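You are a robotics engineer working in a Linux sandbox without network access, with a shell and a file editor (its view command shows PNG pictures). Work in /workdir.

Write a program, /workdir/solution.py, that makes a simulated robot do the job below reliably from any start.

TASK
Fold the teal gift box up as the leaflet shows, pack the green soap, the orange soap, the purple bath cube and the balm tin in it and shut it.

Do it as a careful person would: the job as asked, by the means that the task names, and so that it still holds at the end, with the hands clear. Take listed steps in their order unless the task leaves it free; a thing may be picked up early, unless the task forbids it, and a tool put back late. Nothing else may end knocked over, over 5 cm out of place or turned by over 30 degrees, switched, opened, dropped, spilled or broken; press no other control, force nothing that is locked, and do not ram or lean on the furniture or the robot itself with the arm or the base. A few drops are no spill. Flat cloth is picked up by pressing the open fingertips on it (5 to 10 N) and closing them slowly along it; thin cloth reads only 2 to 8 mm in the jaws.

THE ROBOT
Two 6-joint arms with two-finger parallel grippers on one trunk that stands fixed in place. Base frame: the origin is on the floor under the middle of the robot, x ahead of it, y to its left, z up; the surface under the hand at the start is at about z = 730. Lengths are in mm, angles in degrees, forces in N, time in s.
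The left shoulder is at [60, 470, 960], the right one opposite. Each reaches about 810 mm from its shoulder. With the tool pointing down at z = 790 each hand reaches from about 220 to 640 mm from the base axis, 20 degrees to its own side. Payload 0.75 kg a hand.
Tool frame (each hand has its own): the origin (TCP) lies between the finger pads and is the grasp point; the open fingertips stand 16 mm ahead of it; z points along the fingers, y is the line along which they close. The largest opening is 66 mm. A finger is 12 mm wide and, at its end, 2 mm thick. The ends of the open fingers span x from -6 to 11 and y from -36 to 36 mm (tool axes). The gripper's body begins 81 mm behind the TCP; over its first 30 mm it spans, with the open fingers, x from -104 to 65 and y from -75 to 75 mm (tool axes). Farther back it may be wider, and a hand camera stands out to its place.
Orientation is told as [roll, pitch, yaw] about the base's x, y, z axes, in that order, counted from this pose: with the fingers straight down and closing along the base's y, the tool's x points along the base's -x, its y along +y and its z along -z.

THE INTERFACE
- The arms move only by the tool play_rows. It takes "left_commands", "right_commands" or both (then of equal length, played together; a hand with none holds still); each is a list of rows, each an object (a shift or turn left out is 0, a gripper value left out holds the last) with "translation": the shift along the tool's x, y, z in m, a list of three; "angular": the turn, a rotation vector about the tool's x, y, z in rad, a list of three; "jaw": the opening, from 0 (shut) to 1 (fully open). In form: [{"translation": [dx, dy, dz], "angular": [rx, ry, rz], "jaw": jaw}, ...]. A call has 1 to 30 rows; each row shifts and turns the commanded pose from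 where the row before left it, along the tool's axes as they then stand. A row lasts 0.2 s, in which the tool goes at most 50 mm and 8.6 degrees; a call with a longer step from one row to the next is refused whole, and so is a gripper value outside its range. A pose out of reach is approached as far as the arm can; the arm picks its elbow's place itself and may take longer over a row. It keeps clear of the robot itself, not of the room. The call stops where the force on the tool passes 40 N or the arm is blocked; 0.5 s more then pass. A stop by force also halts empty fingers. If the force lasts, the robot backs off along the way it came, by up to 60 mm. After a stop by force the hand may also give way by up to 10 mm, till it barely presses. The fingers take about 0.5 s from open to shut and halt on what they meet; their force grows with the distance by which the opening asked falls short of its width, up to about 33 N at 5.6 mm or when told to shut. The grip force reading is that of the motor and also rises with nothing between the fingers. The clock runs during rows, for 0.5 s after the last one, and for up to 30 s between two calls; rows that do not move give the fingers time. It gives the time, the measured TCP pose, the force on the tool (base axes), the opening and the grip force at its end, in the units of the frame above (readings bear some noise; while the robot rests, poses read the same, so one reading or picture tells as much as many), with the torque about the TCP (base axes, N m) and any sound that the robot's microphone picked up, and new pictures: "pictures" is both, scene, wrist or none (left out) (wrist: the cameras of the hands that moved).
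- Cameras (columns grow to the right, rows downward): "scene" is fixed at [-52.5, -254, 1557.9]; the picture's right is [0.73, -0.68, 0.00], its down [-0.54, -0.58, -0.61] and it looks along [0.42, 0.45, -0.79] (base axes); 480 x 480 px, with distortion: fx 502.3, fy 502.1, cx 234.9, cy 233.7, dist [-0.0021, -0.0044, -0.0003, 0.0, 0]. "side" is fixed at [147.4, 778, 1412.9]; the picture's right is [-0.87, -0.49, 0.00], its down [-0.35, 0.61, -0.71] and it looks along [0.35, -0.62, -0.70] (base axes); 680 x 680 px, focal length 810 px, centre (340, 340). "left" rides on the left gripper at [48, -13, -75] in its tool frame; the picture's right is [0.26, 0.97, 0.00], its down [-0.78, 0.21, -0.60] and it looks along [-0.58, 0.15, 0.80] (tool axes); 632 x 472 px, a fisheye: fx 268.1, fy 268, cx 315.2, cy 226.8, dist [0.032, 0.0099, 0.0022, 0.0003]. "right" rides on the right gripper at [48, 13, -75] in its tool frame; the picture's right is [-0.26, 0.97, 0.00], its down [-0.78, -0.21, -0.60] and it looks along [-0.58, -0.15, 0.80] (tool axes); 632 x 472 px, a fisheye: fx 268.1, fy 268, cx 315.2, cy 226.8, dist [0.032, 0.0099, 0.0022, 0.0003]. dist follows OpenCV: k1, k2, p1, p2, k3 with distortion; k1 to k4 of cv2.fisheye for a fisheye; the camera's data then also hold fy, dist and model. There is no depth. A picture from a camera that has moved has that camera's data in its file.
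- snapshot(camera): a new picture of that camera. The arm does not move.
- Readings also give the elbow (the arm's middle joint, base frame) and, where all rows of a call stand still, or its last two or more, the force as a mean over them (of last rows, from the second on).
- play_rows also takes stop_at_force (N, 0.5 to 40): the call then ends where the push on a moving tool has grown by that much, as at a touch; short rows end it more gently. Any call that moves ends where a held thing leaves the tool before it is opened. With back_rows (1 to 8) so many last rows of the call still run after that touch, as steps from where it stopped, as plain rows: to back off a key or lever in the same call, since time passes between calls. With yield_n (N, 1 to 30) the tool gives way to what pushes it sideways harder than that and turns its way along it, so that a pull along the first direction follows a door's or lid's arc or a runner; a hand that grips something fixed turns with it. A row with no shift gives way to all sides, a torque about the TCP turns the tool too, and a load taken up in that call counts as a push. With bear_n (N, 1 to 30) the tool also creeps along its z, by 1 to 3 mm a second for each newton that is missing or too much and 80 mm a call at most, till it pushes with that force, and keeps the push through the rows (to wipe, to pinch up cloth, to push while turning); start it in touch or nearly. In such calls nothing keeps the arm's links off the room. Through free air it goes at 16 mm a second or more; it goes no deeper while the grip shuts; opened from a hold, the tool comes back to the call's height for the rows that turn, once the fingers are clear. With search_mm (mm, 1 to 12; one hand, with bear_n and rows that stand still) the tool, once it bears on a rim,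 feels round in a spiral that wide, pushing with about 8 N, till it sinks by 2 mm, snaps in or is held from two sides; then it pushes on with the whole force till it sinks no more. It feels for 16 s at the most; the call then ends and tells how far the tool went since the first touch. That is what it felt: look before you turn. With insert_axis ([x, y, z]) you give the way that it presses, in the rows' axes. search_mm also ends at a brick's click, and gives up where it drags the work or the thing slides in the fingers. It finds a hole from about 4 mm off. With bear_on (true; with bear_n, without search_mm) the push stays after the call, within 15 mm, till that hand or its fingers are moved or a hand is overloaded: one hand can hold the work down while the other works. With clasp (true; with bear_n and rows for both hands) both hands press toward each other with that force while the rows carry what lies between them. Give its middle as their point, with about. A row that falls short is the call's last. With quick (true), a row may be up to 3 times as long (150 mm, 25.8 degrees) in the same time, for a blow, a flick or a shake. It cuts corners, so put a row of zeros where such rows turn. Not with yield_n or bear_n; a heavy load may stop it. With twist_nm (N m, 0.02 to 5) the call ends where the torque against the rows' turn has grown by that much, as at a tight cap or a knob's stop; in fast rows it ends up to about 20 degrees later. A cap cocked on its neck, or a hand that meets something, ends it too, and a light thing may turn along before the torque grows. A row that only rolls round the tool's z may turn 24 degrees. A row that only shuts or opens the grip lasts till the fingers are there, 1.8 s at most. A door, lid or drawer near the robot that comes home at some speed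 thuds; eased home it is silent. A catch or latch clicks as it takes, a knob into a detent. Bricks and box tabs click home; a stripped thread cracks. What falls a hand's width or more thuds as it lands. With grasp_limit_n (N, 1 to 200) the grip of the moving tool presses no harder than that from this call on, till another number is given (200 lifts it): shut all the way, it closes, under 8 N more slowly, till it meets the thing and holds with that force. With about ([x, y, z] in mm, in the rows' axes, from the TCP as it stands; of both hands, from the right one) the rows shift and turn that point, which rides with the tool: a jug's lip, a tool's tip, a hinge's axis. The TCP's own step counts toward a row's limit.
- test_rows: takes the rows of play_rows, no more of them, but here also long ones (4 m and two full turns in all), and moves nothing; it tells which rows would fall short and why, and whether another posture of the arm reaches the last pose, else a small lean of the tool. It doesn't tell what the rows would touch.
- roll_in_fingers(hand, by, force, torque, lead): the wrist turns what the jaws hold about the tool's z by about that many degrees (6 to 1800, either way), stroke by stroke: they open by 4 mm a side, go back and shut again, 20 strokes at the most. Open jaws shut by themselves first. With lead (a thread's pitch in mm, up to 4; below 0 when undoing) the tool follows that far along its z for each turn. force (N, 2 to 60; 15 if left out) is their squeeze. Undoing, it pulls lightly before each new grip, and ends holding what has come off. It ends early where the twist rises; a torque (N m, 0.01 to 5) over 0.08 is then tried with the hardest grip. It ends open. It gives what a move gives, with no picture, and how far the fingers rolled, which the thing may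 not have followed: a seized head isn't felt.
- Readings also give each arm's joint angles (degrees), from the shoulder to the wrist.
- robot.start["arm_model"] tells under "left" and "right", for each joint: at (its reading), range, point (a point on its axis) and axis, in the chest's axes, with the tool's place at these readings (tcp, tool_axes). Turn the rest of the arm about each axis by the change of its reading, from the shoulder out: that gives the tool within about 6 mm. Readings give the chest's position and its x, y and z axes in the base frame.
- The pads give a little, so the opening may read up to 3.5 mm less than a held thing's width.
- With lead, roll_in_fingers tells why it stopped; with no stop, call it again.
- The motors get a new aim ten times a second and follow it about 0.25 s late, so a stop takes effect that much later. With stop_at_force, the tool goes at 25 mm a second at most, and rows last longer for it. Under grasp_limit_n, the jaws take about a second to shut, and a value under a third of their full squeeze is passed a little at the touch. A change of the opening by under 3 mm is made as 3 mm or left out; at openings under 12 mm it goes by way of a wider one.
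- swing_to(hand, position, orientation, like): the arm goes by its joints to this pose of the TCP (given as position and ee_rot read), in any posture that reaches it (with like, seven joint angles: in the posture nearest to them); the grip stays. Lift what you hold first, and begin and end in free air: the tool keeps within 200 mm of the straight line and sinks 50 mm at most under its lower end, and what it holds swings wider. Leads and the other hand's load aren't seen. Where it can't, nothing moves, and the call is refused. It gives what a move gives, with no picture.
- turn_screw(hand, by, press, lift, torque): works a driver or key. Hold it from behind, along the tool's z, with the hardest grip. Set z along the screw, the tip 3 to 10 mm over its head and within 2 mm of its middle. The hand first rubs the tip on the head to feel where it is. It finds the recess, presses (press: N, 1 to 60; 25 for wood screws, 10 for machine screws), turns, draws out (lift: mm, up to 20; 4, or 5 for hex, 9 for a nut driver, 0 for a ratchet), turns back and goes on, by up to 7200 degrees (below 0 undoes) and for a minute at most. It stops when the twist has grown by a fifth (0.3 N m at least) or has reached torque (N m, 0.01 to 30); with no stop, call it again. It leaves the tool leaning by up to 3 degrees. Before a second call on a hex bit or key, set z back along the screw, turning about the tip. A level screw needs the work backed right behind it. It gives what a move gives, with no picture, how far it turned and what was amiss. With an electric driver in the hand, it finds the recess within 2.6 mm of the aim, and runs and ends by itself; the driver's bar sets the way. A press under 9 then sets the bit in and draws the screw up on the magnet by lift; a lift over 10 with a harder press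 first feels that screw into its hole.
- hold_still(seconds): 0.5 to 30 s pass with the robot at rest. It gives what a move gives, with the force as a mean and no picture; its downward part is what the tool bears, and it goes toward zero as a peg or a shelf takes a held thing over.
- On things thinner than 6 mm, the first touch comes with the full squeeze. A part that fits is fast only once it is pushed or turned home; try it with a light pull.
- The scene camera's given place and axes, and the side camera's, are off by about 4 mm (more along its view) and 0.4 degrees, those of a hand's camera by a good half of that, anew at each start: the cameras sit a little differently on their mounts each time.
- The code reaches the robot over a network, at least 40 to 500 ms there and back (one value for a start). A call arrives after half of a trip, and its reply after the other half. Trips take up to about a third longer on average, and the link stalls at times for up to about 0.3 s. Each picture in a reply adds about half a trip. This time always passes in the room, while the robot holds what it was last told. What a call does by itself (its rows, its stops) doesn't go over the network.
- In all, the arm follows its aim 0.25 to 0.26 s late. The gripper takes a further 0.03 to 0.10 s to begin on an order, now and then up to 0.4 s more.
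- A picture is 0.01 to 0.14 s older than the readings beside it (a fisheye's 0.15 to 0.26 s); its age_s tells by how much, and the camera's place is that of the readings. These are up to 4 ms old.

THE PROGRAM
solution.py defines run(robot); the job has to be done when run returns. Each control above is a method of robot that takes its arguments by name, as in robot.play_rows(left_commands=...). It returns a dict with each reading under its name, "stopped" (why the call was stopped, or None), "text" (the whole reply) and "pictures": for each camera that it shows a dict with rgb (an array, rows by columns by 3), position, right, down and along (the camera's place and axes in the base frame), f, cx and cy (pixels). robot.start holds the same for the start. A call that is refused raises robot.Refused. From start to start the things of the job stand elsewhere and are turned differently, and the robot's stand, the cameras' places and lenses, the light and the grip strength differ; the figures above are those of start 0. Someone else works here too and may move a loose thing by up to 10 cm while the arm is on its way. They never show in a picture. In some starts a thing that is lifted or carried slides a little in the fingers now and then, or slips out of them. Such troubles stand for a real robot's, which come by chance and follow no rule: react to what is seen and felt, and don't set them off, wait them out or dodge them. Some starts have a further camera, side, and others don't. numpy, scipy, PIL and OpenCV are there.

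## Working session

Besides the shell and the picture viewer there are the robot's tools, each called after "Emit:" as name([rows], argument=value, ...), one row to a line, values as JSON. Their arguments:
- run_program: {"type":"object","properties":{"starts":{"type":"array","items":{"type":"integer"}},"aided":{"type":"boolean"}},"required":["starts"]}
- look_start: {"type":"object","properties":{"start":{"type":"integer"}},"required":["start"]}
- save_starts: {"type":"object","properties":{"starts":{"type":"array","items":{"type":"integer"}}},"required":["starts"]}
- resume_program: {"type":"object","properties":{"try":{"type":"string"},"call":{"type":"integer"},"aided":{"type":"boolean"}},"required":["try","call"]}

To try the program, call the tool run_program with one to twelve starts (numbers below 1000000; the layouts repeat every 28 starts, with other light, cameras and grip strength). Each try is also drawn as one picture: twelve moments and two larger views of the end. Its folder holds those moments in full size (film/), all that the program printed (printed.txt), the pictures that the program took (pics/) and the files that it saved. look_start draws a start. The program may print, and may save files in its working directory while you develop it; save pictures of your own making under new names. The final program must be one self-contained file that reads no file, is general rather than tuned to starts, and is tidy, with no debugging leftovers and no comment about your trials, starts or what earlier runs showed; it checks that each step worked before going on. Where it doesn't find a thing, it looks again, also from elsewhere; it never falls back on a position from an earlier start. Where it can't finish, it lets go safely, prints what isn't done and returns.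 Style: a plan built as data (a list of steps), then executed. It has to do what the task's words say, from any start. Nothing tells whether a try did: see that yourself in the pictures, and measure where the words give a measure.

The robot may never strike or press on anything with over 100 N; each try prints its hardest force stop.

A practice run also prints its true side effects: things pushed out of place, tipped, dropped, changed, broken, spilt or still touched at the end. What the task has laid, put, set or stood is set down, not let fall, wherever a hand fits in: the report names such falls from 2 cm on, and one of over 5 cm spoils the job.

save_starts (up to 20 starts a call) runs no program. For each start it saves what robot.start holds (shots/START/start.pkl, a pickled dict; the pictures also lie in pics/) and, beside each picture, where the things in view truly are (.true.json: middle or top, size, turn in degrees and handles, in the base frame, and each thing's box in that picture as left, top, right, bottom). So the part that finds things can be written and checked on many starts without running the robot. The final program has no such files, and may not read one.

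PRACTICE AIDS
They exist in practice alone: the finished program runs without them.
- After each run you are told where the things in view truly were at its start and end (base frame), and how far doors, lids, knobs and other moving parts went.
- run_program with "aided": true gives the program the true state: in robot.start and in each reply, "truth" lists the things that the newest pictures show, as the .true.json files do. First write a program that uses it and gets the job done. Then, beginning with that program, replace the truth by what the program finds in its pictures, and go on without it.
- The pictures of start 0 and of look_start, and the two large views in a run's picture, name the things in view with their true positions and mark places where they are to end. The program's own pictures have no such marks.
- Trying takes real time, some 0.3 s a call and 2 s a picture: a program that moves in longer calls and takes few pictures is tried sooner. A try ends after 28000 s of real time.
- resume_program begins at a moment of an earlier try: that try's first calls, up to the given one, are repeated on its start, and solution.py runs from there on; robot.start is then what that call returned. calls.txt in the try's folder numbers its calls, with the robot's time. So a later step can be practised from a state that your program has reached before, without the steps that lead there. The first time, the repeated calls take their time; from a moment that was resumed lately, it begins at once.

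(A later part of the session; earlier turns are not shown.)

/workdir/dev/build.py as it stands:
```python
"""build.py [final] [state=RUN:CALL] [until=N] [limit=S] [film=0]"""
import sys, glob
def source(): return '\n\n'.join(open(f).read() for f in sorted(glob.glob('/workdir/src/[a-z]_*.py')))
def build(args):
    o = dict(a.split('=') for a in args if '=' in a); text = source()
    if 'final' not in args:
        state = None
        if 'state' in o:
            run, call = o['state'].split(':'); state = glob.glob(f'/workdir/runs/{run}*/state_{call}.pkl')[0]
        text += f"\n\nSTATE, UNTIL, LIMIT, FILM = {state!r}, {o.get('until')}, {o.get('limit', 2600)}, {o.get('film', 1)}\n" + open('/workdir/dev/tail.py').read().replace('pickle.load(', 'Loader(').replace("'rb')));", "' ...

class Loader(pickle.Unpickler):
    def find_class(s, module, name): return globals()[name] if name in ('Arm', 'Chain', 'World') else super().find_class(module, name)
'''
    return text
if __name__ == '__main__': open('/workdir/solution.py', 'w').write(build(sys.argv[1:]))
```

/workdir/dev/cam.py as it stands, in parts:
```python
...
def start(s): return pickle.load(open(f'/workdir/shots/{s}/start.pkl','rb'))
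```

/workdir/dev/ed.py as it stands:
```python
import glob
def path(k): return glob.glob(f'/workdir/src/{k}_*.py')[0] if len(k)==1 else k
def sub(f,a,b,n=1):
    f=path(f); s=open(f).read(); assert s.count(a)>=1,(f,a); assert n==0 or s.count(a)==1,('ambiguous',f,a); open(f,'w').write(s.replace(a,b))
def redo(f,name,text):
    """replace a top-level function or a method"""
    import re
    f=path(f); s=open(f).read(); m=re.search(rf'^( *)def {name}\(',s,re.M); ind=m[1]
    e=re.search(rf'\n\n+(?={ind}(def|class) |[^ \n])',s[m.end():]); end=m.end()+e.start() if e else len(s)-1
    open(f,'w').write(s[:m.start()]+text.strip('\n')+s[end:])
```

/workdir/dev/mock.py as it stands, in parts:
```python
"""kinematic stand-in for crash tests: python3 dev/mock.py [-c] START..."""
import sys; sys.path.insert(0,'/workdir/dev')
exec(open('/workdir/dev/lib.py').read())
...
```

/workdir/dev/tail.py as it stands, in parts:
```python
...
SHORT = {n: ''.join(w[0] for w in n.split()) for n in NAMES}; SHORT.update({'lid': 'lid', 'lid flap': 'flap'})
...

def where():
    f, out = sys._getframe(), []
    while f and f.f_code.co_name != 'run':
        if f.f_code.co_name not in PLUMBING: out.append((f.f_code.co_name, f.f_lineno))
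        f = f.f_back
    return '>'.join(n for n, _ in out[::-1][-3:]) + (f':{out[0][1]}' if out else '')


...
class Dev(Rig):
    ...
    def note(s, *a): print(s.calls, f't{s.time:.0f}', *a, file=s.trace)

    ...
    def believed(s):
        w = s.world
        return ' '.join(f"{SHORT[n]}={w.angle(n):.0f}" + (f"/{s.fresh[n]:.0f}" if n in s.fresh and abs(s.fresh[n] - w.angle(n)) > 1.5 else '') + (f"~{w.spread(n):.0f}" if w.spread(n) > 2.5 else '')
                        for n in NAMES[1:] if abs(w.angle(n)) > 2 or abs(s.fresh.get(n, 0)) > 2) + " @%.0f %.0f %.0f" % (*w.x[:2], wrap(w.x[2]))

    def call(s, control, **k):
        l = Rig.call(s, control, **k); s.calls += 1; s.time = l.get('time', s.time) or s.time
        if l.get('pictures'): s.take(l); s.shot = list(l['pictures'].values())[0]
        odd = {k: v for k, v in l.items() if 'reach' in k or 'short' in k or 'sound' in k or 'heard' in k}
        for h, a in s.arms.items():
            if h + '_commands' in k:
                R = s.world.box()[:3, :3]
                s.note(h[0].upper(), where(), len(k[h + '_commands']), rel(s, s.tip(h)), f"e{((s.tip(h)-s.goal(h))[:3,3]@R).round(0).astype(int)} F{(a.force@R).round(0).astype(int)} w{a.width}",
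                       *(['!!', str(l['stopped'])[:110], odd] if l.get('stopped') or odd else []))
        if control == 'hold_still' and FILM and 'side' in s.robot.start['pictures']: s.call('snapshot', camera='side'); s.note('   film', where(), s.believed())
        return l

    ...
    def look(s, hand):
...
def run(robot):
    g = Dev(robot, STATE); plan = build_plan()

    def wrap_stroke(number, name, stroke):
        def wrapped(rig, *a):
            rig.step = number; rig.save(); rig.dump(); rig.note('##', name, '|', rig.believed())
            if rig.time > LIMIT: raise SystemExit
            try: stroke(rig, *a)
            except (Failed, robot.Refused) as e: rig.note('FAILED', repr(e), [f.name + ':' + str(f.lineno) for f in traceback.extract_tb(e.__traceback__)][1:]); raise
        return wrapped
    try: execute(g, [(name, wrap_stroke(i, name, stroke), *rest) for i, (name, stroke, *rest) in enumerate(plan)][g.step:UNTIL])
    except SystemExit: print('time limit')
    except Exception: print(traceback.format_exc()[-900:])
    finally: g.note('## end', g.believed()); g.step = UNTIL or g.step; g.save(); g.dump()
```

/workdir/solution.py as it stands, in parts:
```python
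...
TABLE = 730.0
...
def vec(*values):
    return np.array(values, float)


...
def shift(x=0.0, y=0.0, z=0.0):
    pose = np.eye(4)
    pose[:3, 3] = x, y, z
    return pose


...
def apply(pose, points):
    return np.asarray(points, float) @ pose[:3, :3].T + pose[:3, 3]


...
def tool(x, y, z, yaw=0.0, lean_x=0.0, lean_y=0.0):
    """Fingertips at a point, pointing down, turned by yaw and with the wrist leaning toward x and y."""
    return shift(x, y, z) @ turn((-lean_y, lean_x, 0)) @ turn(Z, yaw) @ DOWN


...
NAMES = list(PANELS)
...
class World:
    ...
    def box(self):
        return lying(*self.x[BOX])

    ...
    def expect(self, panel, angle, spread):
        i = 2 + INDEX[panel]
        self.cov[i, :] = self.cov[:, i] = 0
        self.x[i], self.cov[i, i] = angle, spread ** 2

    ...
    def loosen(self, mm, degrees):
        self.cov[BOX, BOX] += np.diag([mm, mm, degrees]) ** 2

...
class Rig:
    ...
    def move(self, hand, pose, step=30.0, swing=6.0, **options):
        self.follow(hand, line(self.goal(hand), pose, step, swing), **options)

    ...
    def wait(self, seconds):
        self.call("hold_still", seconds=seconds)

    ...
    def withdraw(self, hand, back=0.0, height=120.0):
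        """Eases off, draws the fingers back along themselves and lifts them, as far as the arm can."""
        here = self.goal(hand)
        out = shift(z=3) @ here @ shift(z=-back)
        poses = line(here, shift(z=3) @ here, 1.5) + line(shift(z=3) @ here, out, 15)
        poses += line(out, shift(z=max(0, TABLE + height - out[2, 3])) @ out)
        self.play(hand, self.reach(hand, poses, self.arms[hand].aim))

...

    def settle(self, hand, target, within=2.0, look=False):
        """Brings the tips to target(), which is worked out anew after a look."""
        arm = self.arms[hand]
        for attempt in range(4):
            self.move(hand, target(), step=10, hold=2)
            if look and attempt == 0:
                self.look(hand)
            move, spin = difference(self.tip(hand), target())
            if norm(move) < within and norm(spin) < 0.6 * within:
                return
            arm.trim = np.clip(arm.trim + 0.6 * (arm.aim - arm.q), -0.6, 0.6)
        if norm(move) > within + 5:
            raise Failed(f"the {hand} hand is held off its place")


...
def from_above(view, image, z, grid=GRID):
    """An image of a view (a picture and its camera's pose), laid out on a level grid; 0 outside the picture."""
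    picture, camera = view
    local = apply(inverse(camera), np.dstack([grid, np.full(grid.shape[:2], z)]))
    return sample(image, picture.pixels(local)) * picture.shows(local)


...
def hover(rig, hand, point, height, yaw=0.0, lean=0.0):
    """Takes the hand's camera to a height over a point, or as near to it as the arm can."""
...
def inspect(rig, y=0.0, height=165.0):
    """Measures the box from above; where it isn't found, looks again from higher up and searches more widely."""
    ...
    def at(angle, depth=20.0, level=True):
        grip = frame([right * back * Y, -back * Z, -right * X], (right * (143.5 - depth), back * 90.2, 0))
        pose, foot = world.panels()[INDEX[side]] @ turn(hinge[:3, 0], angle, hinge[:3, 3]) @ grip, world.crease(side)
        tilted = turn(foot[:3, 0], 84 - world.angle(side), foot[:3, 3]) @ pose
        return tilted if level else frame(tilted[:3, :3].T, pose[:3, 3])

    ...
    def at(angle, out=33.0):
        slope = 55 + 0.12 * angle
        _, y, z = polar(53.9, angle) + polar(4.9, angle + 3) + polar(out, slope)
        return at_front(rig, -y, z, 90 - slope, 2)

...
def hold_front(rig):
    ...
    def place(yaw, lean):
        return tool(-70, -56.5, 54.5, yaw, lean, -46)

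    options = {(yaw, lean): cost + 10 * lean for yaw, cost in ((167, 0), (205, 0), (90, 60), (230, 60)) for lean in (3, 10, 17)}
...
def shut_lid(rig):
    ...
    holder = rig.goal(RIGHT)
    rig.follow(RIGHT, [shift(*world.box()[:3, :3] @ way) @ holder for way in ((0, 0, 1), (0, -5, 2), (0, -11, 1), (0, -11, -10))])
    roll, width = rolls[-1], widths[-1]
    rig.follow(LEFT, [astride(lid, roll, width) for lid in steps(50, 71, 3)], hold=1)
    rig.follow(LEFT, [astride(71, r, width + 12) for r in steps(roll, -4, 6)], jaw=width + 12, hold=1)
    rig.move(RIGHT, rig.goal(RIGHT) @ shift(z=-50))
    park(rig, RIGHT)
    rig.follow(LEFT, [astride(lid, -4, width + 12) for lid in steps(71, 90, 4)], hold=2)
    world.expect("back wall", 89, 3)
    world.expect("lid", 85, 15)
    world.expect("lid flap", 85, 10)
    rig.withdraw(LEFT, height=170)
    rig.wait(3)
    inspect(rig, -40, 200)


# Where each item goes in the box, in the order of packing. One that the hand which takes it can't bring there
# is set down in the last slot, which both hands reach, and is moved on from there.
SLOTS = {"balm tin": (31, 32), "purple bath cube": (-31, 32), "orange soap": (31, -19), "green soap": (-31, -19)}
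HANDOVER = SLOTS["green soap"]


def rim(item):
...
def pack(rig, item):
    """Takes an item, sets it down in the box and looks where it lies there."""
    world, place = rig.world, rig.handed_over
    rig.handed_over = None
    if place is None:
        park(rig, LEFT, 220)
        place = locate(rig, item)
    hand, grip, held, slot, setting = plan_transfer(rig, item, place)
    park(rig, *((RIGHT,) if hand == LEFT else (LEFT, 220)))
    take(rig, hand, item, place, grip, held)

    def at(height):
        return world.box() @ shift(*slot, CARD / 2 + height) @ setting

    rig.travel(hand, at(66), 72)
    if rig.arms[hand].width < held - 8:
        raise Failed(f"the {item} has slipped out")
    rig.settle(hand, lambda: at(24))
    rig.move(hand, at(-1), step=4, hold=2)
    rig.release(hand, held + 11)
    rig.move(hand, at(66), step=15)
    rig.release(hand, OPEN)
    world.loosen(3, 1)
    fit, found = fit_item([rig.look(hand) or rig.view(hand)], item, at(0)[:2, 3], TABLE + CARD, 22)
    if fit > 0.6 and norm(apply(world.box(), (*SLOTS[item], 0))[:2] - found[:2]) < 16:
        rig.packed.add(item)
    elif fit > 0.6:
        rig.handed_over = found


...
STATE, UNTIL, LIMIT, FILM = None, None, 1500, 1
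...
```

View /workdir/runs/042_start19/film.png

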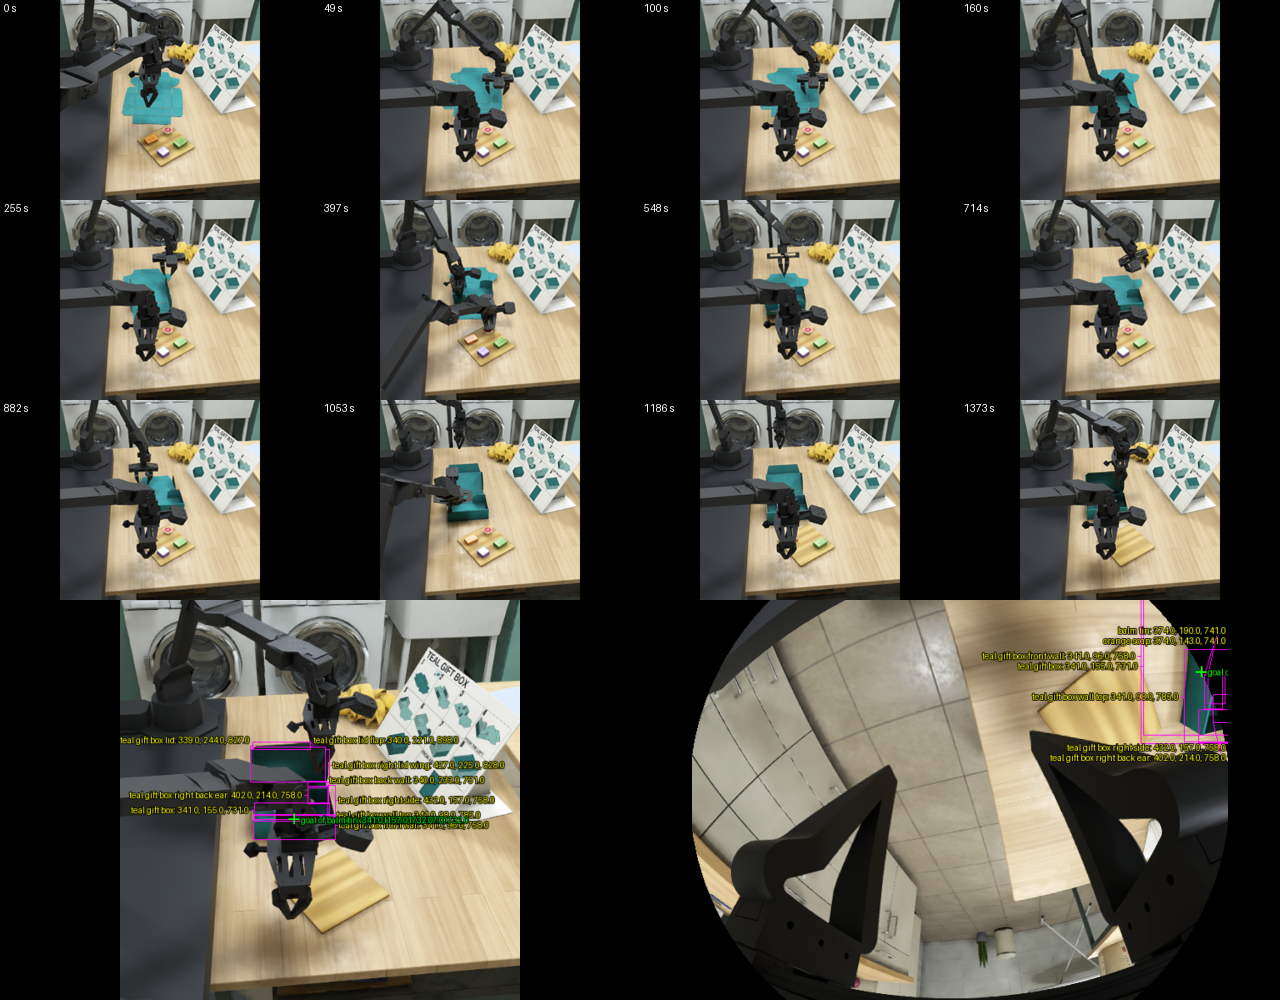

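```bash
cd /workdir; awk '$1>=652' runs/042_start19/trace.txt | sed -E 's/rs=9[01] ls=90 rfe=8. lfe=8. rbe=[0-9/]+ lbe=87 fw=89 wt=[0-9/]+ iw=[0-9/]+//' | cut -c1-200; echo; awk '$1>=60' runs/042_start0/trace.txt | cut -c1-220
```

```text
652 t1233    look l pack:1786 0.85   bw=36 flap=48 rlw=90 llw=90 @346 132 1 moved[ 2.1 -3.6 -0.1] err[ 3.9 -4.3 -0.2]
652 t1233 ## pack the green soap |  bw=36 flap=48 rlw=90 llw=90 @346 132 1
653 t1239 L pack>park>travel:821 25 [-12 296 201][-1 -1 -1] e[ 0 -2  3] F[1 0 4] w65.9
656 t1243 R locate>hover>travel:821 13 [  90 -219  169][ 0  0 -1] e[-3  2  0] F[-14 -14  -4] w65.9
658 t1248 R pack>take>travel:821 11 [ 121 -219   71][  0 -22  35] e[ 1 -1  2] F[2 3 3] w65.9
660 t1250 R pack>take:1750 1 [ 121 -220   53][  0 -21  32] e[0 0 0] F[1 1 3] w47.0
661 t1252 R pack>take>settle:864 5 [ 120 -220   34][  0 -21  32] e[0 0 1] F[2 1 3] w47.0
662 t1255 R pack>take:1752 10 [ 121 -220    9][  0 -22  32] e[1 1 6] F[-9 -8  8] w46.6
663 t1256 R pack>take:1757 2 [ 120 -220    9][  0 -21  32] e[-1  0 -2] F[ 4  5 -5] w47.0
664 t1259 R pack>take:1758 6 [ 119 -220    9][  0 -21  32] e[-2  0 -2] F[5 5 0] w32.6
665 t1262 R pack>travel:821 14 [-31  -8  67][  0 -21  90] e[ 0 -1 -3] F[ -8 -14   1] w32.6
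666 t1264 R pack>settle:864 7 [-31  -9  25][  0 -21  90] e[ 0 -1 -3] F[1 2 2] w32.6
667 t1265 R pack>settle:864 3 [-32  -9  25][  0 -21  90] e[-1 -2 -4] F[ -6 -13   3] w32.6
668 t1267 R pack>settle:864 3 [-32 -10  25][  0 -21  90] e[-1 -2 -3] F[-10 -19   2] w32.6
669 t1268 R pack>settle:864 3 [-32 -10  21][  0 -21  90] e[-1 -2 -7] F[ 6 11 -1] w32.6
669 t1268 FAILED Failed('the right hand is held off its place') ['pack:1780', 'settle:872']
670 t1269 R let_go:1821 3 [-33  -7  24][  1 -22  89] e[-1  3  3] F[ 6 11 -3] w50.3
671 t1272 R let_go>withdraw:830 8 [-33 -16 164][  1 -22  90] e[-1  3  5] F[ 1  2 -5] w50.3
672 t1276 R park>travel:821 16 [ -46 -420  201][ 1  0 -1] e[-3  1  2] F[8 6 0] w65.9
673 t1278 L inspect>hover>travel:821 12 [ 46  32 197][ 0  0 -1] e[-2  3 -2] F[-9  9 -2] w65.9
674 t1278    look l inspect:994 0.87   bw=36 flap=48 rlw=90 llw=90 @344 132 1 moved[-2.1  0.4  0.3] err[ 1.9 -3.9  0.1]
674 t1278 ## pack the green soap |  bw=36 flap=48 rlw=90 llw=90 @344 132 1
675 t1282 L pack>park>travel:821 12 [ -8 296 201][-1  0 -1] e[ 0 -2  2] F[1 1 5] w65.9
678 t1287 R locate>hover>travel:821 16 [-34 -82 175][ 0  0 -1] e[0 1 5] F[3 4 3] w65.9
680 t1292 R pack>park>travel:821 16 [ -43 -420  201][ 1  0 -1] e[-1  1  2] F[8 7 1] w65.9
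681 t1297 L pack>take>travel:821 21 [-32 -10  66][  0   1 -91] e[ 0  0 -1] F[ 1 -3  3] w65.9
683 t1299 L pack>take:1750 1 [-30 -10  51][  1   1 -91] e[ 0 -1  0] F[ 1 -3  3] w47.0
684 t1300 L pack>take>settle:864 5 [-29  -9  24][  0   1 -91] e[ 1  0 -1] F[ 1 -1  4] w47.0
685 t1302 L pack>take:1752 8 [-30  -8   1][  0   1 -91] e[ 0  1 -2] F[-1  2  4] w47.0
686 t1305 L pack>take:1758 6 [-30  -8   1][  0   1 -91] e[ 0  1 -2] F[-3  5  6] w32.6
687 t1307 L pack>travel:821 7 [-32  -8  66][  0   1 -90] e[-1  2 -3] F[-5  7  2] w32.6
688 t1309 L pack>settle:864 7 [-31 -11  27][  0   0 -90] e[ 0 -1  0] F[ 1 -2  3] w32.6
689 t1312 L pack:1781 9 [-30  -9   1][  0   1 -90] e[ 1  2 -1] F[-2  3 10] w32.6
690 t1313 L pack>release:742 2 [-28 -10   1][  0   1 -90] e[ 3  1 -1] F[ 1 -1  8] w44.4
691 t1315 L pack:1783 5 [-30 -10  68][  0   1 -90] e[1 0 0] F[-1  1 -5] w44.4
692 t1316 L pack>release:742 2 [-30 -12  70][  0   0 -90] e[ 1 -1  2] F[ 2 -1 -5] w65.9
693 t1316    look l pack:1786 0.80   bw=36 flap=48 rlw=90 llw=90 @343 134 1 moved[-1.1  1.4 -0. ] err[ 1.8 -2.4  0.1]
693 t1316 ## shut the lid |  bw=36 flap=48 rlw=90 llw=90 @343 134 1
694 t1322 L shut_lid>park>travel:821 21 [ -6 293 201][-1  0 -1] e[ 1 -4  2] F[ 2 -1  4] w65.9
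695 t1327 R hold>approach>travel:821 22 [-70 -56 105][  4 -47  89] e[0 0 9] F[-1 -5  3] w65.9
696 t1327    look r hold_front>hold>approach:1004 0.87   bw=36 flap=48 rlw=90 llw=90 @345 133 1 moved[ 1.8 -0.2 -0.5] err[ 3.6 -2.7 -0.5]
697 t1329 R shut_lid>hold_front>hold:1015 1 [-74 -56 102][  4 -47  89] e[-2  0  5] F[-2 -6  2] w0.0
698 t1331 R hold_front>hold>settle:864 6 [-72 -56  68][  4 -46  88] e[-2  1  5] F[-1 -4  4] w0.0
699 t1332 R hold_front>hold>settle:864 3 [-72 -57  64][  4 -46  88] e[-2  0  2] F[-4 -5  4] w0.0
700 t1334 R hold_front>hold>settle:864 3 [-71 -57  62][  4 -46  88] e[-1  0 -1] F[-6 -8  3] w0.0
701 t1335 R shut_lid>hold_front>hold:1017 4 [-67 -57  58][  3 -46  89] e[3 0 4] F[ 0 -5 16] w0.0
702 t1339 L shut_lid>travel:821 15 [ 63 238  75][-51  -1   0] e[ 5 -1  3] F[1 2 5] w0.0
703 t1340 L shut_lid:1611 5 [ 64 194  88][-51  -1   0] e[ 6 -2  5] F[ 9  3 -6] w0.0
704 t1345 L shut_lid:1615 22 [59  9 99][-44   0   0] e[1 0 1] F[-7  6  4] w0.0
705 t1347 L shut_lid:1617 6 [ 60 -14 121][-44   0   0] e[2 1 1] F[-2  3 -7] w65.9
706 t1350 L shut_lid:1619 12 [ 58 -15 100][-4  0  0] e[ 0 -2  1] F[-7  7  1] w44.4
707 t1352 R shut_lid:1621 4 [-68 -65  49][  3 -46  89] e[2 3 4] F[-2 -2  6] w0.0
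708 t1354 L shut_lid:1623 8 [ 58 -24  68][17  0  0] e[ 0  0 -2] F[-9 13  0] w44.0
709 t1356 L shut_lid:1624 8 [ 58 -32  88][-23   0   0] e[ 0 -3  1] F[ 9 -8 -3] w55.9
710 t1357 R shut_lid:1625 2 [ -65 -101   78][  4 -46  87] e[ 2  2 -1] F[ 5  8 -6] w0.0
711 t1362 R shut_lid>park>travel:821 23 [ -40 -421  201][ 1  0 -1] e[-2  2  2] F[ 9  6 -1] w65.9
712 t1364 L shut_lid:1627 7 [ 59 -36  60][-4  0  0] e[1 0 4] F[-10  11   8] w56.2
713 t1366 L shut_lid>withdraw:830 7 [ 57 -36 167][-4  0  0] e[-1 -1 -3] F[ 0  2 -6] w55.9
715 t1370    film shut_lid>wait:793  bw=89/49~3 lid=85/48~15 flap=85/42~10 rlw=90 llw=90 @345 133 1
716 t1372 L inspect>hover>travel:821 6 [ 47 -41 195][ 0  0 -1] e[-1  0 -4] F[-9 12 -3] w65.9
717 t1372    look l shut_lid>inspect:994 0.73   bw=92/49 lid=83/48 flap=88/42 rlw=90 llw=90 @342 149 1 moved[-2.3 15.9  0.2] err[ 1.3 -5.7 -0.3] MISS
717 t1372 ## end  bw=92/49 lid=83/48 flap=88/42 rlw=90 llw=90 @342 149 1

60 t109 L bend>pinch>settle:864 7 [117  -1  20][  0   0 -90] e[ 1 -1  0] F[ 2 -2  4] w31.9
61 t109    look l bend>pinch>settle:866 0.93  rs=50 @406 235 -2 moved[-0.1 -0.3 -0. ] err[7.7 2.5 0. ]
62 t111 L bend>pinch>settle:864 3 [117   0  19][  0   0 -90] e[ 0  0 -2] F[-11   4   3] w31.9
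63 t114 L stand_up>bend>pinch:1057 10 [93  2 29][  0   0 -90] e[ 2  2 -4] F[14 -6 -6] w0.9
64 t115 L bend>pinch>grip_card:1021 1 [93  2 29][  0   0 -90] e[ 2  2 -4] F[13 -6 -5] w0.9
65 t118 L stand_up>bend:1277 13 [69  3 17][ 57   0 -89] e[6 3 0] F[ 3 -2  5] w1.1
67 t124    film stand_up>bend>wait:793 rs=85/146~10 rfe=-0/-18 rbe=0/-18 @406 235 -2
68 t126 L stand_up>bend:1279 7 [88 -1 31][  5   0 -91] e[-2 -1 -2] F[-10   6   2] w0.9
69 t127 L stand_up>bend>release:742 2 [89 -3 33][  2   0 -91] e[-1 -3  0] F[-12   5   2] w23.8
70 t129 L stand_up>bend>withdraw:830 6 [ 88  -2 115][  1   0 -91] e[-2 -2 -4] F[ 0  1 -6] w23.8
71 t133 L inspect>hover>travel:821 17 [ 47   1 163][0 0 2] e[-1 -1 -2] F[13 -6 -1] w65.6
72 t133    look l stand_up>inspect:994 0.85  rs=86 rfe=-0/-6 rbe=0/-6 @405 238 -3 moved[-1.   2.7 -0.6] err[8.6 3.2 0.4]
72 t133 ## stand up the left side | rs=86 rfe=-0/-6 rbe=0/-6 @405 238 -3
73 t138 L lever>approach>travel:821 18 [-113    0   24][  2   0 -90] e[ 4  0 -1] F[ 1 -2  5] w65.6
74 t138    look l stand_up>lever>approach:1004 0.96  rs=86 @402 237 -2 moved[-2.2 -1.6  0.2] err[6.4 1.6 0.6]
75 t140 L stand_up>lever:1232 1 [-112    1   24][  2   0 -90] e[ 4  1 -1] F[ 5 -4 -8] w65.6
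76 t141 L stand_up>lever>settle:864 4 [-114    2    4][  2   0 -90] e[ 3  2 -1] F[-1  1  5] w65.6
77 t141    look l stand_up>lever>settle:866 0.94  rs=86 @402 236 -2 moved[ 0.1 -0.3  0. ] err[6.5 1.3 0.7]
78 t143 L stand_up>lever>settle:864 3 [-115    1    4][  2   0 -90] e[ 2  1 -1] F[-5  4  3] w65.6
79 t144 L stand_up>lever>settle:864 3 [-114    1    4][  2   0 -90] e[ 2  1 -1] F[1 0 2] w65.6
80 t146 L stand_up>lever>settle:864 3 [-115    0    4][  2   0 -90] e[ 2  0 -1] F[1 1 1] w65.6
81 t147 L stand_up>lever:1241 4 [-117    2    0][  1   0 -90] e[0 2 0] F[-1  2 19] w65.3
82 t148 L stand_up>lever:1243 1 [-115    2    0][  2   0 -90] e[1 2 0] F[ 2  1 16] w58.1
83 t151 L stand_up>lever:1249 13 [-106   -1   18][-45  -1 -91] e[-2 -1 -4] F[-12   7  13] w45.3
84 t153 L stand_up>lever:1262 3 [-110   -3   30][-37  -1 -90] e[ 0 -3  4] F[ 9 -5 -7] w65.6
85 t154 L stand_up>lever>release:742 2 [-111   -3   29][-36  -1 -90] e[-1 -3  4] F[10 -5 -7] w65.6
86 t155 L stand_up>lever:1264 3 [-111   -2   92][-24  -1 -90] e[-2 -2  5] F[ 9 -5 -3] w65.6
87 t160 L inspect>hover>travel:821 18 [ 44  -1 165][0 1 2] e[-4 -3  1] F[-12   5   0] w65.6
88 t160    look l stand_up>inspect:994 0.86  rs=86 ls=15/3~11 rfe=-0/-6 rbe=0/-6 @403 235 -2 moved[ 0.5 -1.2 -0.1] err[8.9 3.1 0.5]
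88 t160 ## stand up the left side | rs=86 ls=15/3~11 rfe=-0/-6 rbe=0/-6 @403 235 -2
89 t165 L lever>approach>travel:821 18 [-114   -2   41][ -2   0 -90] e[ 3 -2  0] F[ 1 -2  5] w65.6
90 t165    look l stand_up>lever>approach:1004 0.99  rs=85 ls=5/3 @401 235 -2 moved[-1.7 -0.5  0.1] err[7.3 2.6 0.6]
91 t166 L stand_up>lever:1232 1 [-115    0   30][  0   0 -90] e[3 0 1] F[ 2 -1  6] w65.6
92 t168 L stand_up>lever>settle:864 5 [-116    1    6][  0   0 -90] e[2 1 0] F[0 1 5] w65.6
93 t168    look l stand_up>lever>settle:866 0.93  rs=85 ls=4 @401 235 -2 moved[-0.2 -0.1  0. ] err[7.1 2.5 0.6]
94 t170 L stand_up>lever:1241 4 [-117    3    1][  0   1 -90] e[1 3 0] F[-3  3 26] w64.9
95 t174 L stand_up>lever:1249 13 [-102    2   18][-45   0 -90] e[ 3  2 -3] F[ 2 -1  4] w46.2 !! stopped in row 13 (left hand): the held thing left the tool; the commanded pose is now the measured one {}
96 t176 L stand_up>lever:1249 2 [-102    1   18][-45   0 -90] e[ 3  1 -3] F[-7  8 18] w45.5
97 t177 L stand_up>lever:1262 3 [-108    1   25][-38   0 -89] e[4 1 0] F[10 -5 -6] w66.0
98 t178 L stand_up>lever>release:742 2 [-109    0   26][-36   0 -89] e[3 0 1] F[ 9 -4 -6] w66.0
99 t180 L stand_up>lever:1264 3 [-107    1   87][-23   0 -90] e[3 1 0] F[10 -6 -4] w66.0
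100 t184 L inspect>hover>travel:821 18 [ 47   3 163][0 1 2] e[-1  1 -1] F[-10   5  -1] w66.0
101 t184    look l stand_up>inspect:994 0.00 LOST rs=85 ls=20~14 @401 235 -2 moved[0. 0. 0.] err[-40.9 -67.5 -90.4] TILT66
102 t187 L inspect>hover>travel:821 9 [ 42  23 203][ 0  1 27] e[-1  1 -1] F[13 -7  0] w66.0
103 t187    look l stand_up>inspect:994 0.00 LOST rs=85 ls=20~16 @401 235 -2 moved[0. 0. 0.] err[  -6.9  -81.5 -115.4] TILT66
104 t191 L inspect>hover>travel:821 12 [ 45 -13 243][  0   0 -23] e[ 1  6 -1] F[-11   7  -4] w66.0
105 t191    look l stand_up>inspect:994 0.00 LOST rs=85 ls=20~23 @401 235 -2 moved[0. 0. 0.] err[-67.9 -44.5 -65.4] TILT65
106 t196 L inspect>hover>travel:821 16 [ 23  43 245][ 0  0 62] e[0 0 1] F[12 -7  2] w66.0
107 t196    look l stand_up>inspect:994 0.39 LOST rs=85 ls=20~29 @401 235 -2 moved[0. 0. 0.] err[  43.1  -74.5 -151.4] TILT66
107 t196 FAILED Failed("the box isn't found") ['stand_up:1313', 'inspect:997']
108 t200 L inspect>hover>travel:821 12 [ 48  34 200][0 0 2] e[0 2 1] F[-10   5  -1] w66.0
109 t200    look l inspect:994 0.00 LOST rs=85 ls=20~29 @401 235 -2 moved[0. 0. 0.] err[-43.9 -97.5 -90.4] TILT66
110 t203 L inspect>hover>travel:821 9 [ 42  51 239][ 0  0 28] e[ 0 -1 -1] F[13 -6  2] w66.0
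111 t203    look l inspect:994 0.04 LOST rs=85 ls=20~30 @401 235 -2 moved[0. 0. 0.] err[  -7.9 -109.5 -116.4] TILT66
112 t207 L inspect>hover>travel:821 12 [ 45  16 278][  0   0 -23] e[ 1  4 -1] F[-12   7  -5] w66.0
113 t207    look l inspect:994 0.04 LOST rs=85 ls=20~35 @401 235 -2 moved[0. 0. 0.] err[-67.9 -73.5 -69.4] TILT65
114 t212 L inspect>hover>travel:821 16 [ 22  71 279][ 0  0 62] e[-1 -1  0] F[13 -5  3] w66.0
115 t212    look l inspect:994 0.36 LOST rs=85 ls=20~39 @401 235 -2 moved[0. 0. 0.] err[  44.1 -101.5 -154.4] TILT66
115 t212 ## end rs=85 ls=20~39 @401 235 -2
```

View /workdir/runs/042_start0/film.png

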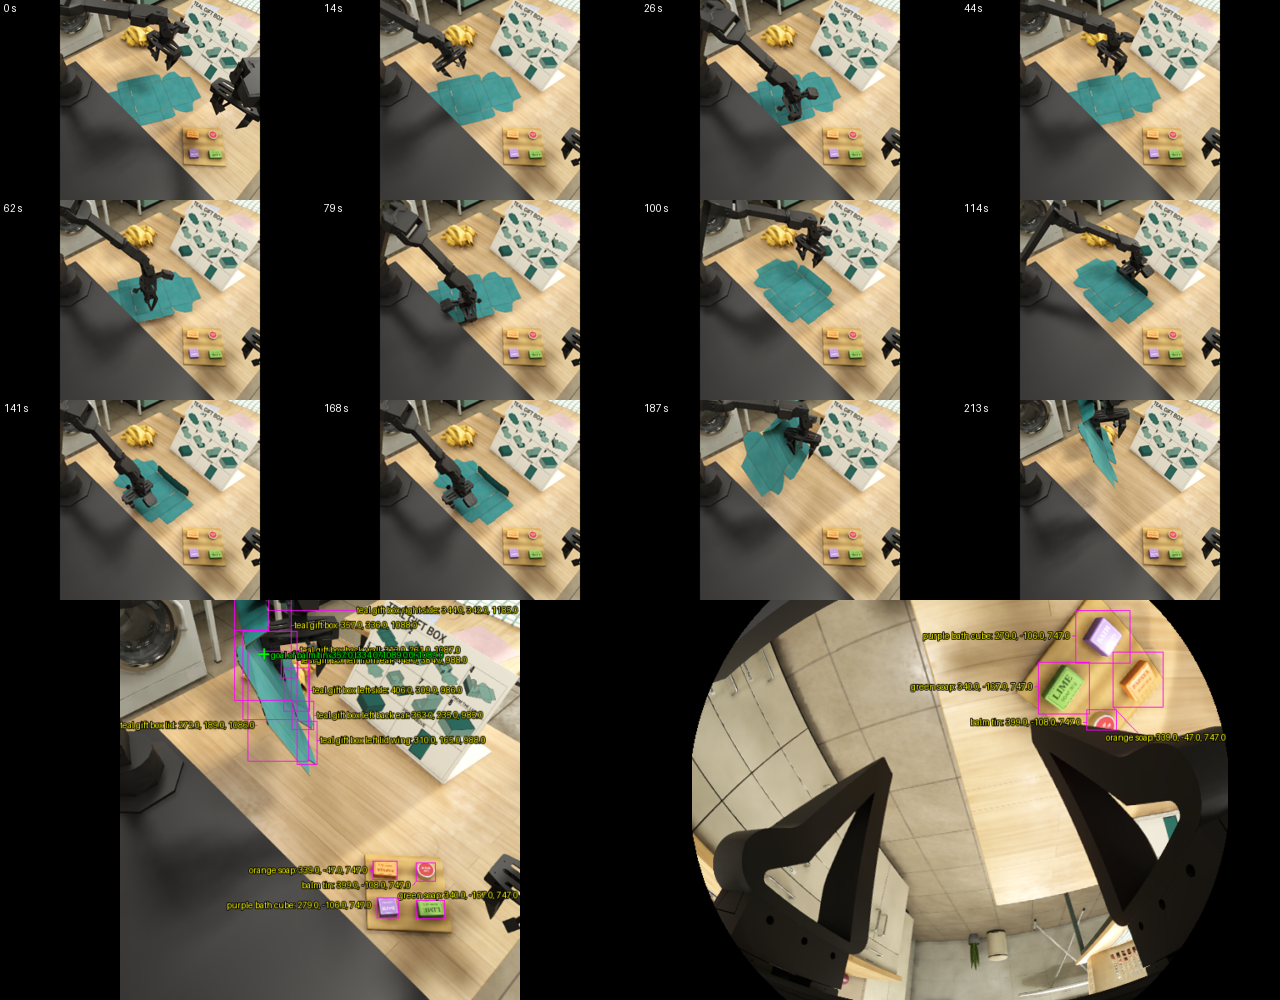

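```bash
cd /workdir; ls runs/042_start0/pics | tr '\n' ' ' | sed 's/\.json//g; s/\.png//g' | cut -c1-900; sed -n 88,104p runs/042_start0/calls.txt; grep -n '!!' runs/042_start0/trace.txt | cut -c1-220; python3 - <<'E'
import cv2,glob,numpy as np
fs=sorted(glob.glob('/workdir/runs/042_start0/pics/*left.png'))[-10:-6]
print(fs)
cv2.imwrite('/tmp/m0.png',np.vstack([np.hstack([cv2.imread(f)[::-1,::-1] for f in fs[i:i+2]]) for i in (0,2)]))
E
```

```text
000_left 000_left 000_right 000_right 000_scene 000_scene 000_side 000_side 004_scene 004_scene 005_side 005_side 007_left 007_left 010_left 010_left 013_left 013_left 015_left 015_left 019_left 019_left 033_left 033_left 035_left 035_left 039_left 039_left 050_left 050_left 054_left 054_left 057_left 057_left 071_left 071_left 073_left 073_left 077_left 077_left 085_side 085_side 091_left 091_left 093_left 093_left 097_left 097_left 110_left 110_left 112_left 112_left 116_left 116_left 125_left 125_left 128_left 128_left 130_left 130_left 132_left 132_left 135_left 135_left 137_left 137_left 139_left 139_left 142_left 142_left 
88 160.1 s snapshot
89 164.8 s play_rows
90 165.3 s snapshot
91 166.5 s play_rows
92 168.1 s play_rows
93 168.6 s snapshot
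94 170.2 s play_rows
95 174.3 s play_rows
96 175.5 s play_rows
97 177.2 s play_rows
98 178.3 s play_rows
99 179.5 s play_rows
100 183.7 s play_rows
101 184.2 s snapshot
102 187.0 s play_rows
103 187.5 s snapshot
104 190.9 s play_rows
35:34 t57 L lift_a_side>lever:1249 13 [109   0  18][-37   0  90] e[ 4  0 -3] F[-1  0  4] w50.6 !! stopped in row 13 (left hand): the force on the tool passed its limit at 40 N (the readings are from after the {}
98:95 t174 L stand_up>lever:1249 13 [-102    2   18][-45   0 -90] e[ 3  2 -3] F[ 2 -1  4] w46.2 !! stopped in row 13 (left hand): the held thing left the tool; the commanded pose is now the measured one {}
['/workdir/runs/042_start0/pics/112_left.png', '/workdir/runs/042_start0/pics/116_left.png', '/workdir/runs/042_start0/pics/125_left.png', '/workdir/runs/042_start0/pics/128_left.png']
```

View /tmp/m0.png

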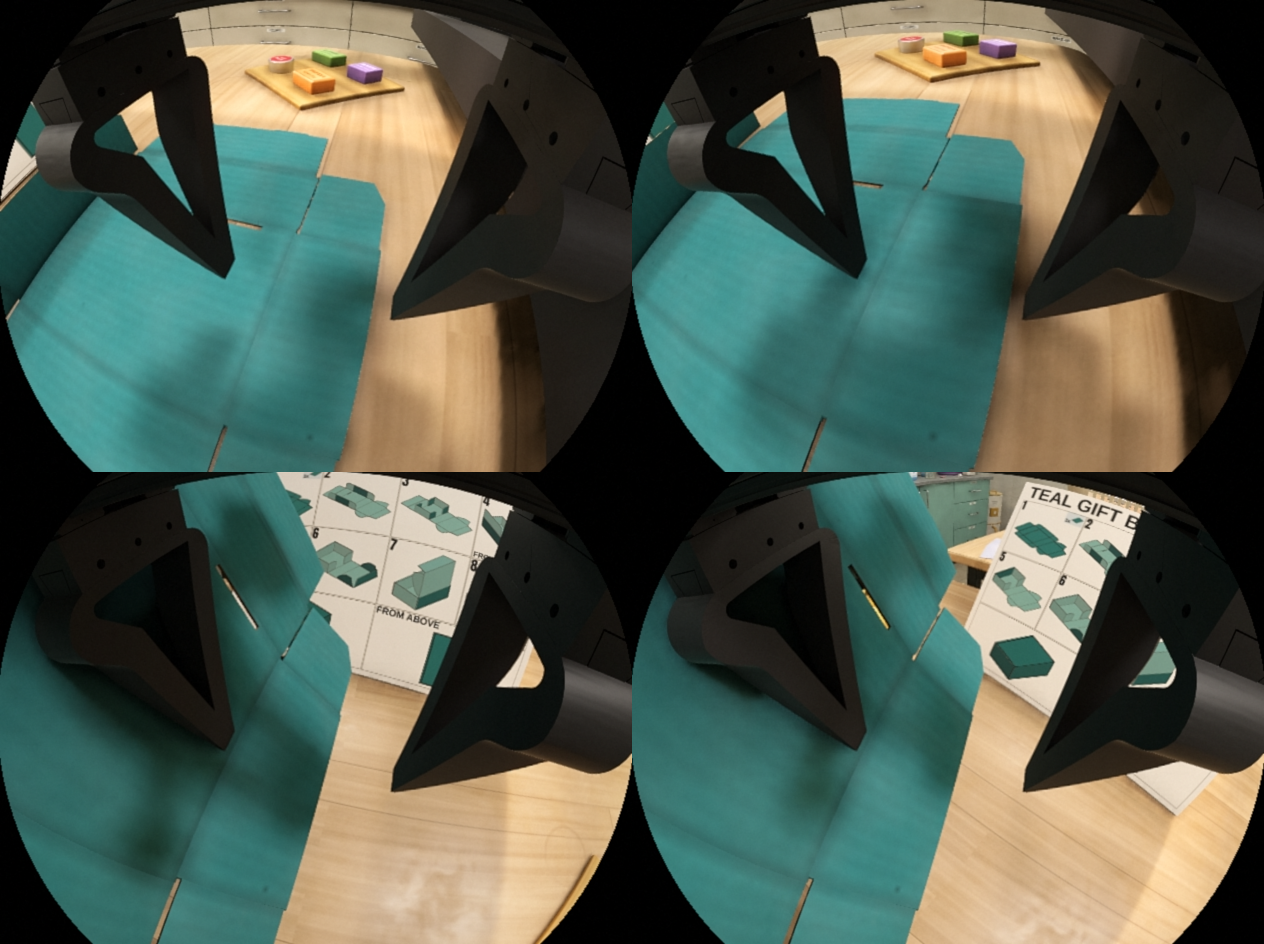

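```bash
cd /workdir; ls runs/042_start0/film; python3 - <<'E'
import cv2,glob,numpy as np
fs=sorted(glob.glob('/workdir/runs/042_start0/film/*.png'))
ims=[cv2.imread(f) for f in fs]; print([i.shape for i in ims])
a=[cv2.resize(i[0:300,60:400],None,fx=2.2,fy=2.2,interpolation=cv2.INTER_CUBIC) for i in ims[10:12]]
cv2.imwrite('/tmp/m0.png',np.hstack(a))
E
```

```text
00_0s.png
01_14s.png
02_26s.png
03_44s.png
04_62s.png
05_79s.png
06_100s.png
07_114s.png
08_141s.png
09_168s.png
10_187s.png
11_213s.png
[(400, 640, 3), (400, 640, 3), (400, 640, 3), (400, 640, 3), (400, 640, 3), (400, 640, 3), (400, 640, 3), (400, 640, 3), (400, 640, 3), (400, 640, 3), (400, 640, 3), (400, 640, 3)]
```

View /tmp/m0.png

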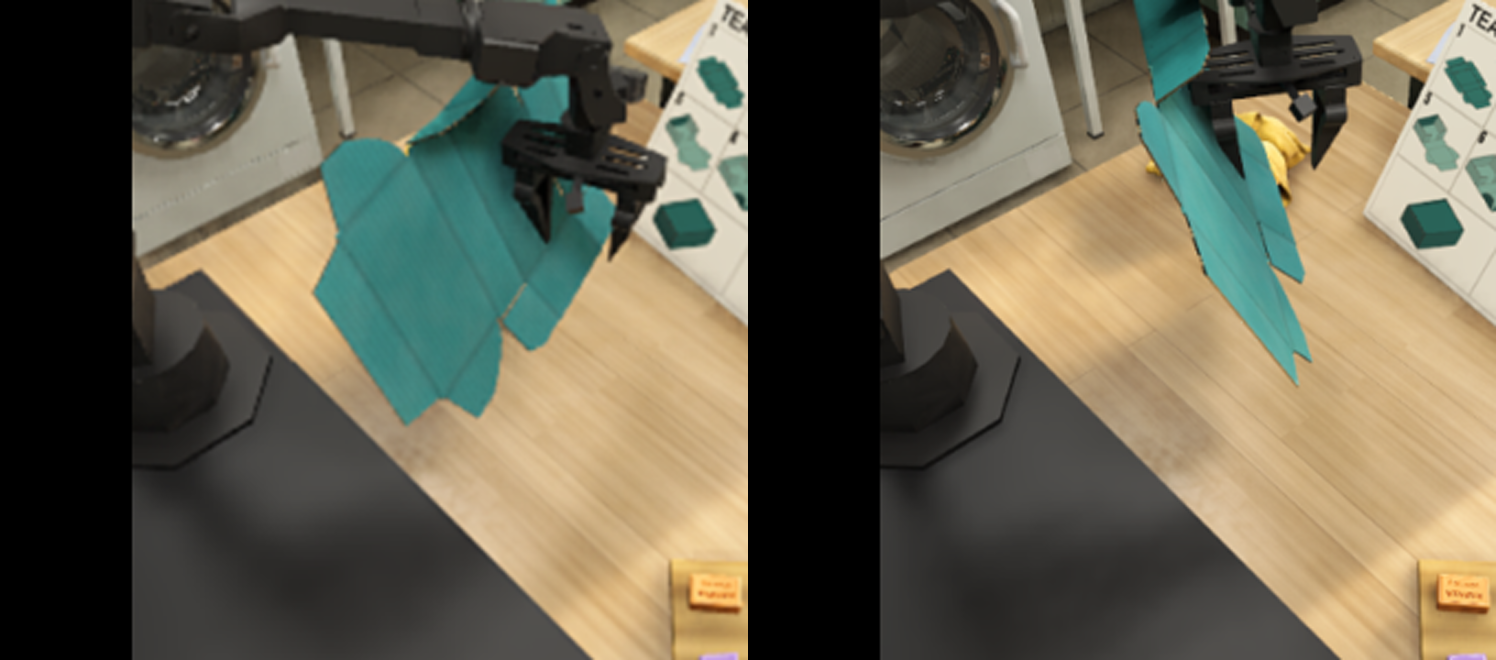

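```bash
cd /workdir; cat > /tmp/e.py <<'E'
import sys; sys.path.insert(0,'/workdir/dev')
from ed import *
sub('i','''    rig.settle(hand, lambda: at(24))
''','''    rig.move(hand, at(24), step=10, hold=2)
    rig.correct(hand)
''')
sub('e','''            arm.trim = np.clip(arm.trim + 0.6 * (arm.aim - arm.q), -0.6, 0.6)
''','''            self.correct(hand)
''')
sub('e','''    def settle(self''','''    def correct(self, hand):
        """Makes up, from now on, for part of what the arm is off its aim."""
        arm = self.arms[hand]
        arm.trim = np.clip(arm.trim + 0.6 * (arm.aim - arm.q), -0.6, 0.6)

    def settle(self''')
sub('e','''        """Brings the tips to target(), which is worked out anew after a look."""
        arm = self.arms[hand]
''','''        """Brings the tips to target(), which is worked out anew after a look."""
''')
sub('h','''    world.expect("back wall", 89, 3)
    world.expect("lid", 85, 15)
    world.expect("lid flap", 85, 10)
    rig.withdraw(LEFT, height=170)
    rig.wait(3)
    inspect(rig, -40, 200)
''','''    rig.withdraw(LEFT, height=170)
    rig.wait(3)
    hover(rig, LEFT, apply(world.box(), (0, -40, 0))[:2], 200)
    view = rig.view(LEFT)
    opening = apply(world.box(), [(x, y, 0) for x in range(-60, 61, 4) for y in range(-40, 41, 4)])[None, :, :2]
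    covered = (from_above(view, view[0].card, TABLE + 54, opening) < 0).mean() < 0.1
    for panel, angle, spread in (("back wall", 89, 3), ("lid", 85, 12), ("lid flap", 85, 4)):
        world.expect(panel, *((angle, spread) if covered else (48, 12)))
    world.loosen(8, 3)
    inspect(rig, -40, 200)
''')
sub('h','''        return tool(-70, -56.5, 54.5, yaw, lean, -46)
''','''        pose = tool(0, 0, 0, yaw, lean, -46)
        corners = apply(pose, list(product((-4.8, 4.8), (-2.7, 2.7), [0])))
        return shift(*vec(-70, -57, 54) - corners[corners[:, 2].argmin()] * (0, 1, 1)) @ pose
''')
sub('dev/tail.py','''        if control == 'hold_still' and FILM and 'side' in s.robot.start['pictures']: s.call('snapshot', camera='side'); s.note('   film', where(), s.believed())
''','''        if FILM and (control == 'hold_still' and 'shut_lid' in where() or control == 'play_rows' and where().split(':')[0].split('>')[-1] in FILMED):
            s.call('snapshot', camera=s.fixed_cameras[-1])
            s.note('   film', where(), ' '.join(f'{SHORT[n]}={s.fresh[n]:.0f}' for n in NAMES[1:] if abs(s.fresh.get(n, 0)) > 2 and abs(s.fresh[n] - 89) > 3), s.fresh.get('box'))
''')
sub('dev/tail.py','''def where():''','''FILMED = FILM.split(',') if isinstance(FILM, str) else []


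def where():''')
sub('dev/tail.py','g = Dev(robot, STATE);',"g = Dev(robot, STATE if robot.start.get('time', 0) > 1 else None);")
sub('dev/build.py',"{o.get('film', 1)}","{o.get('film', '').strip('0')!r}")
E
python3 /tmp/e.py; grep -n "film" dev/mock.py | head -3; python3 dev/build.py limit=1900 state=042_start19:693 film=shut_lid; OMP_NUM_THREADS=1 timeout 300 python3 dev/mock.py 19 | tail -3; grep -n '^STATE' solution.py
```

```text
19 The box is folded, packed and shut.
   t 963 cpu 29 strokes 27 carries 5 l9 r30 l9x r21 @ 341 125 0
1872:STATE, UNTIL, LIMIT, FILM = '/workdir/runs/042_start19/state_693.pkl', None, 1900, 'shut_lid'
```

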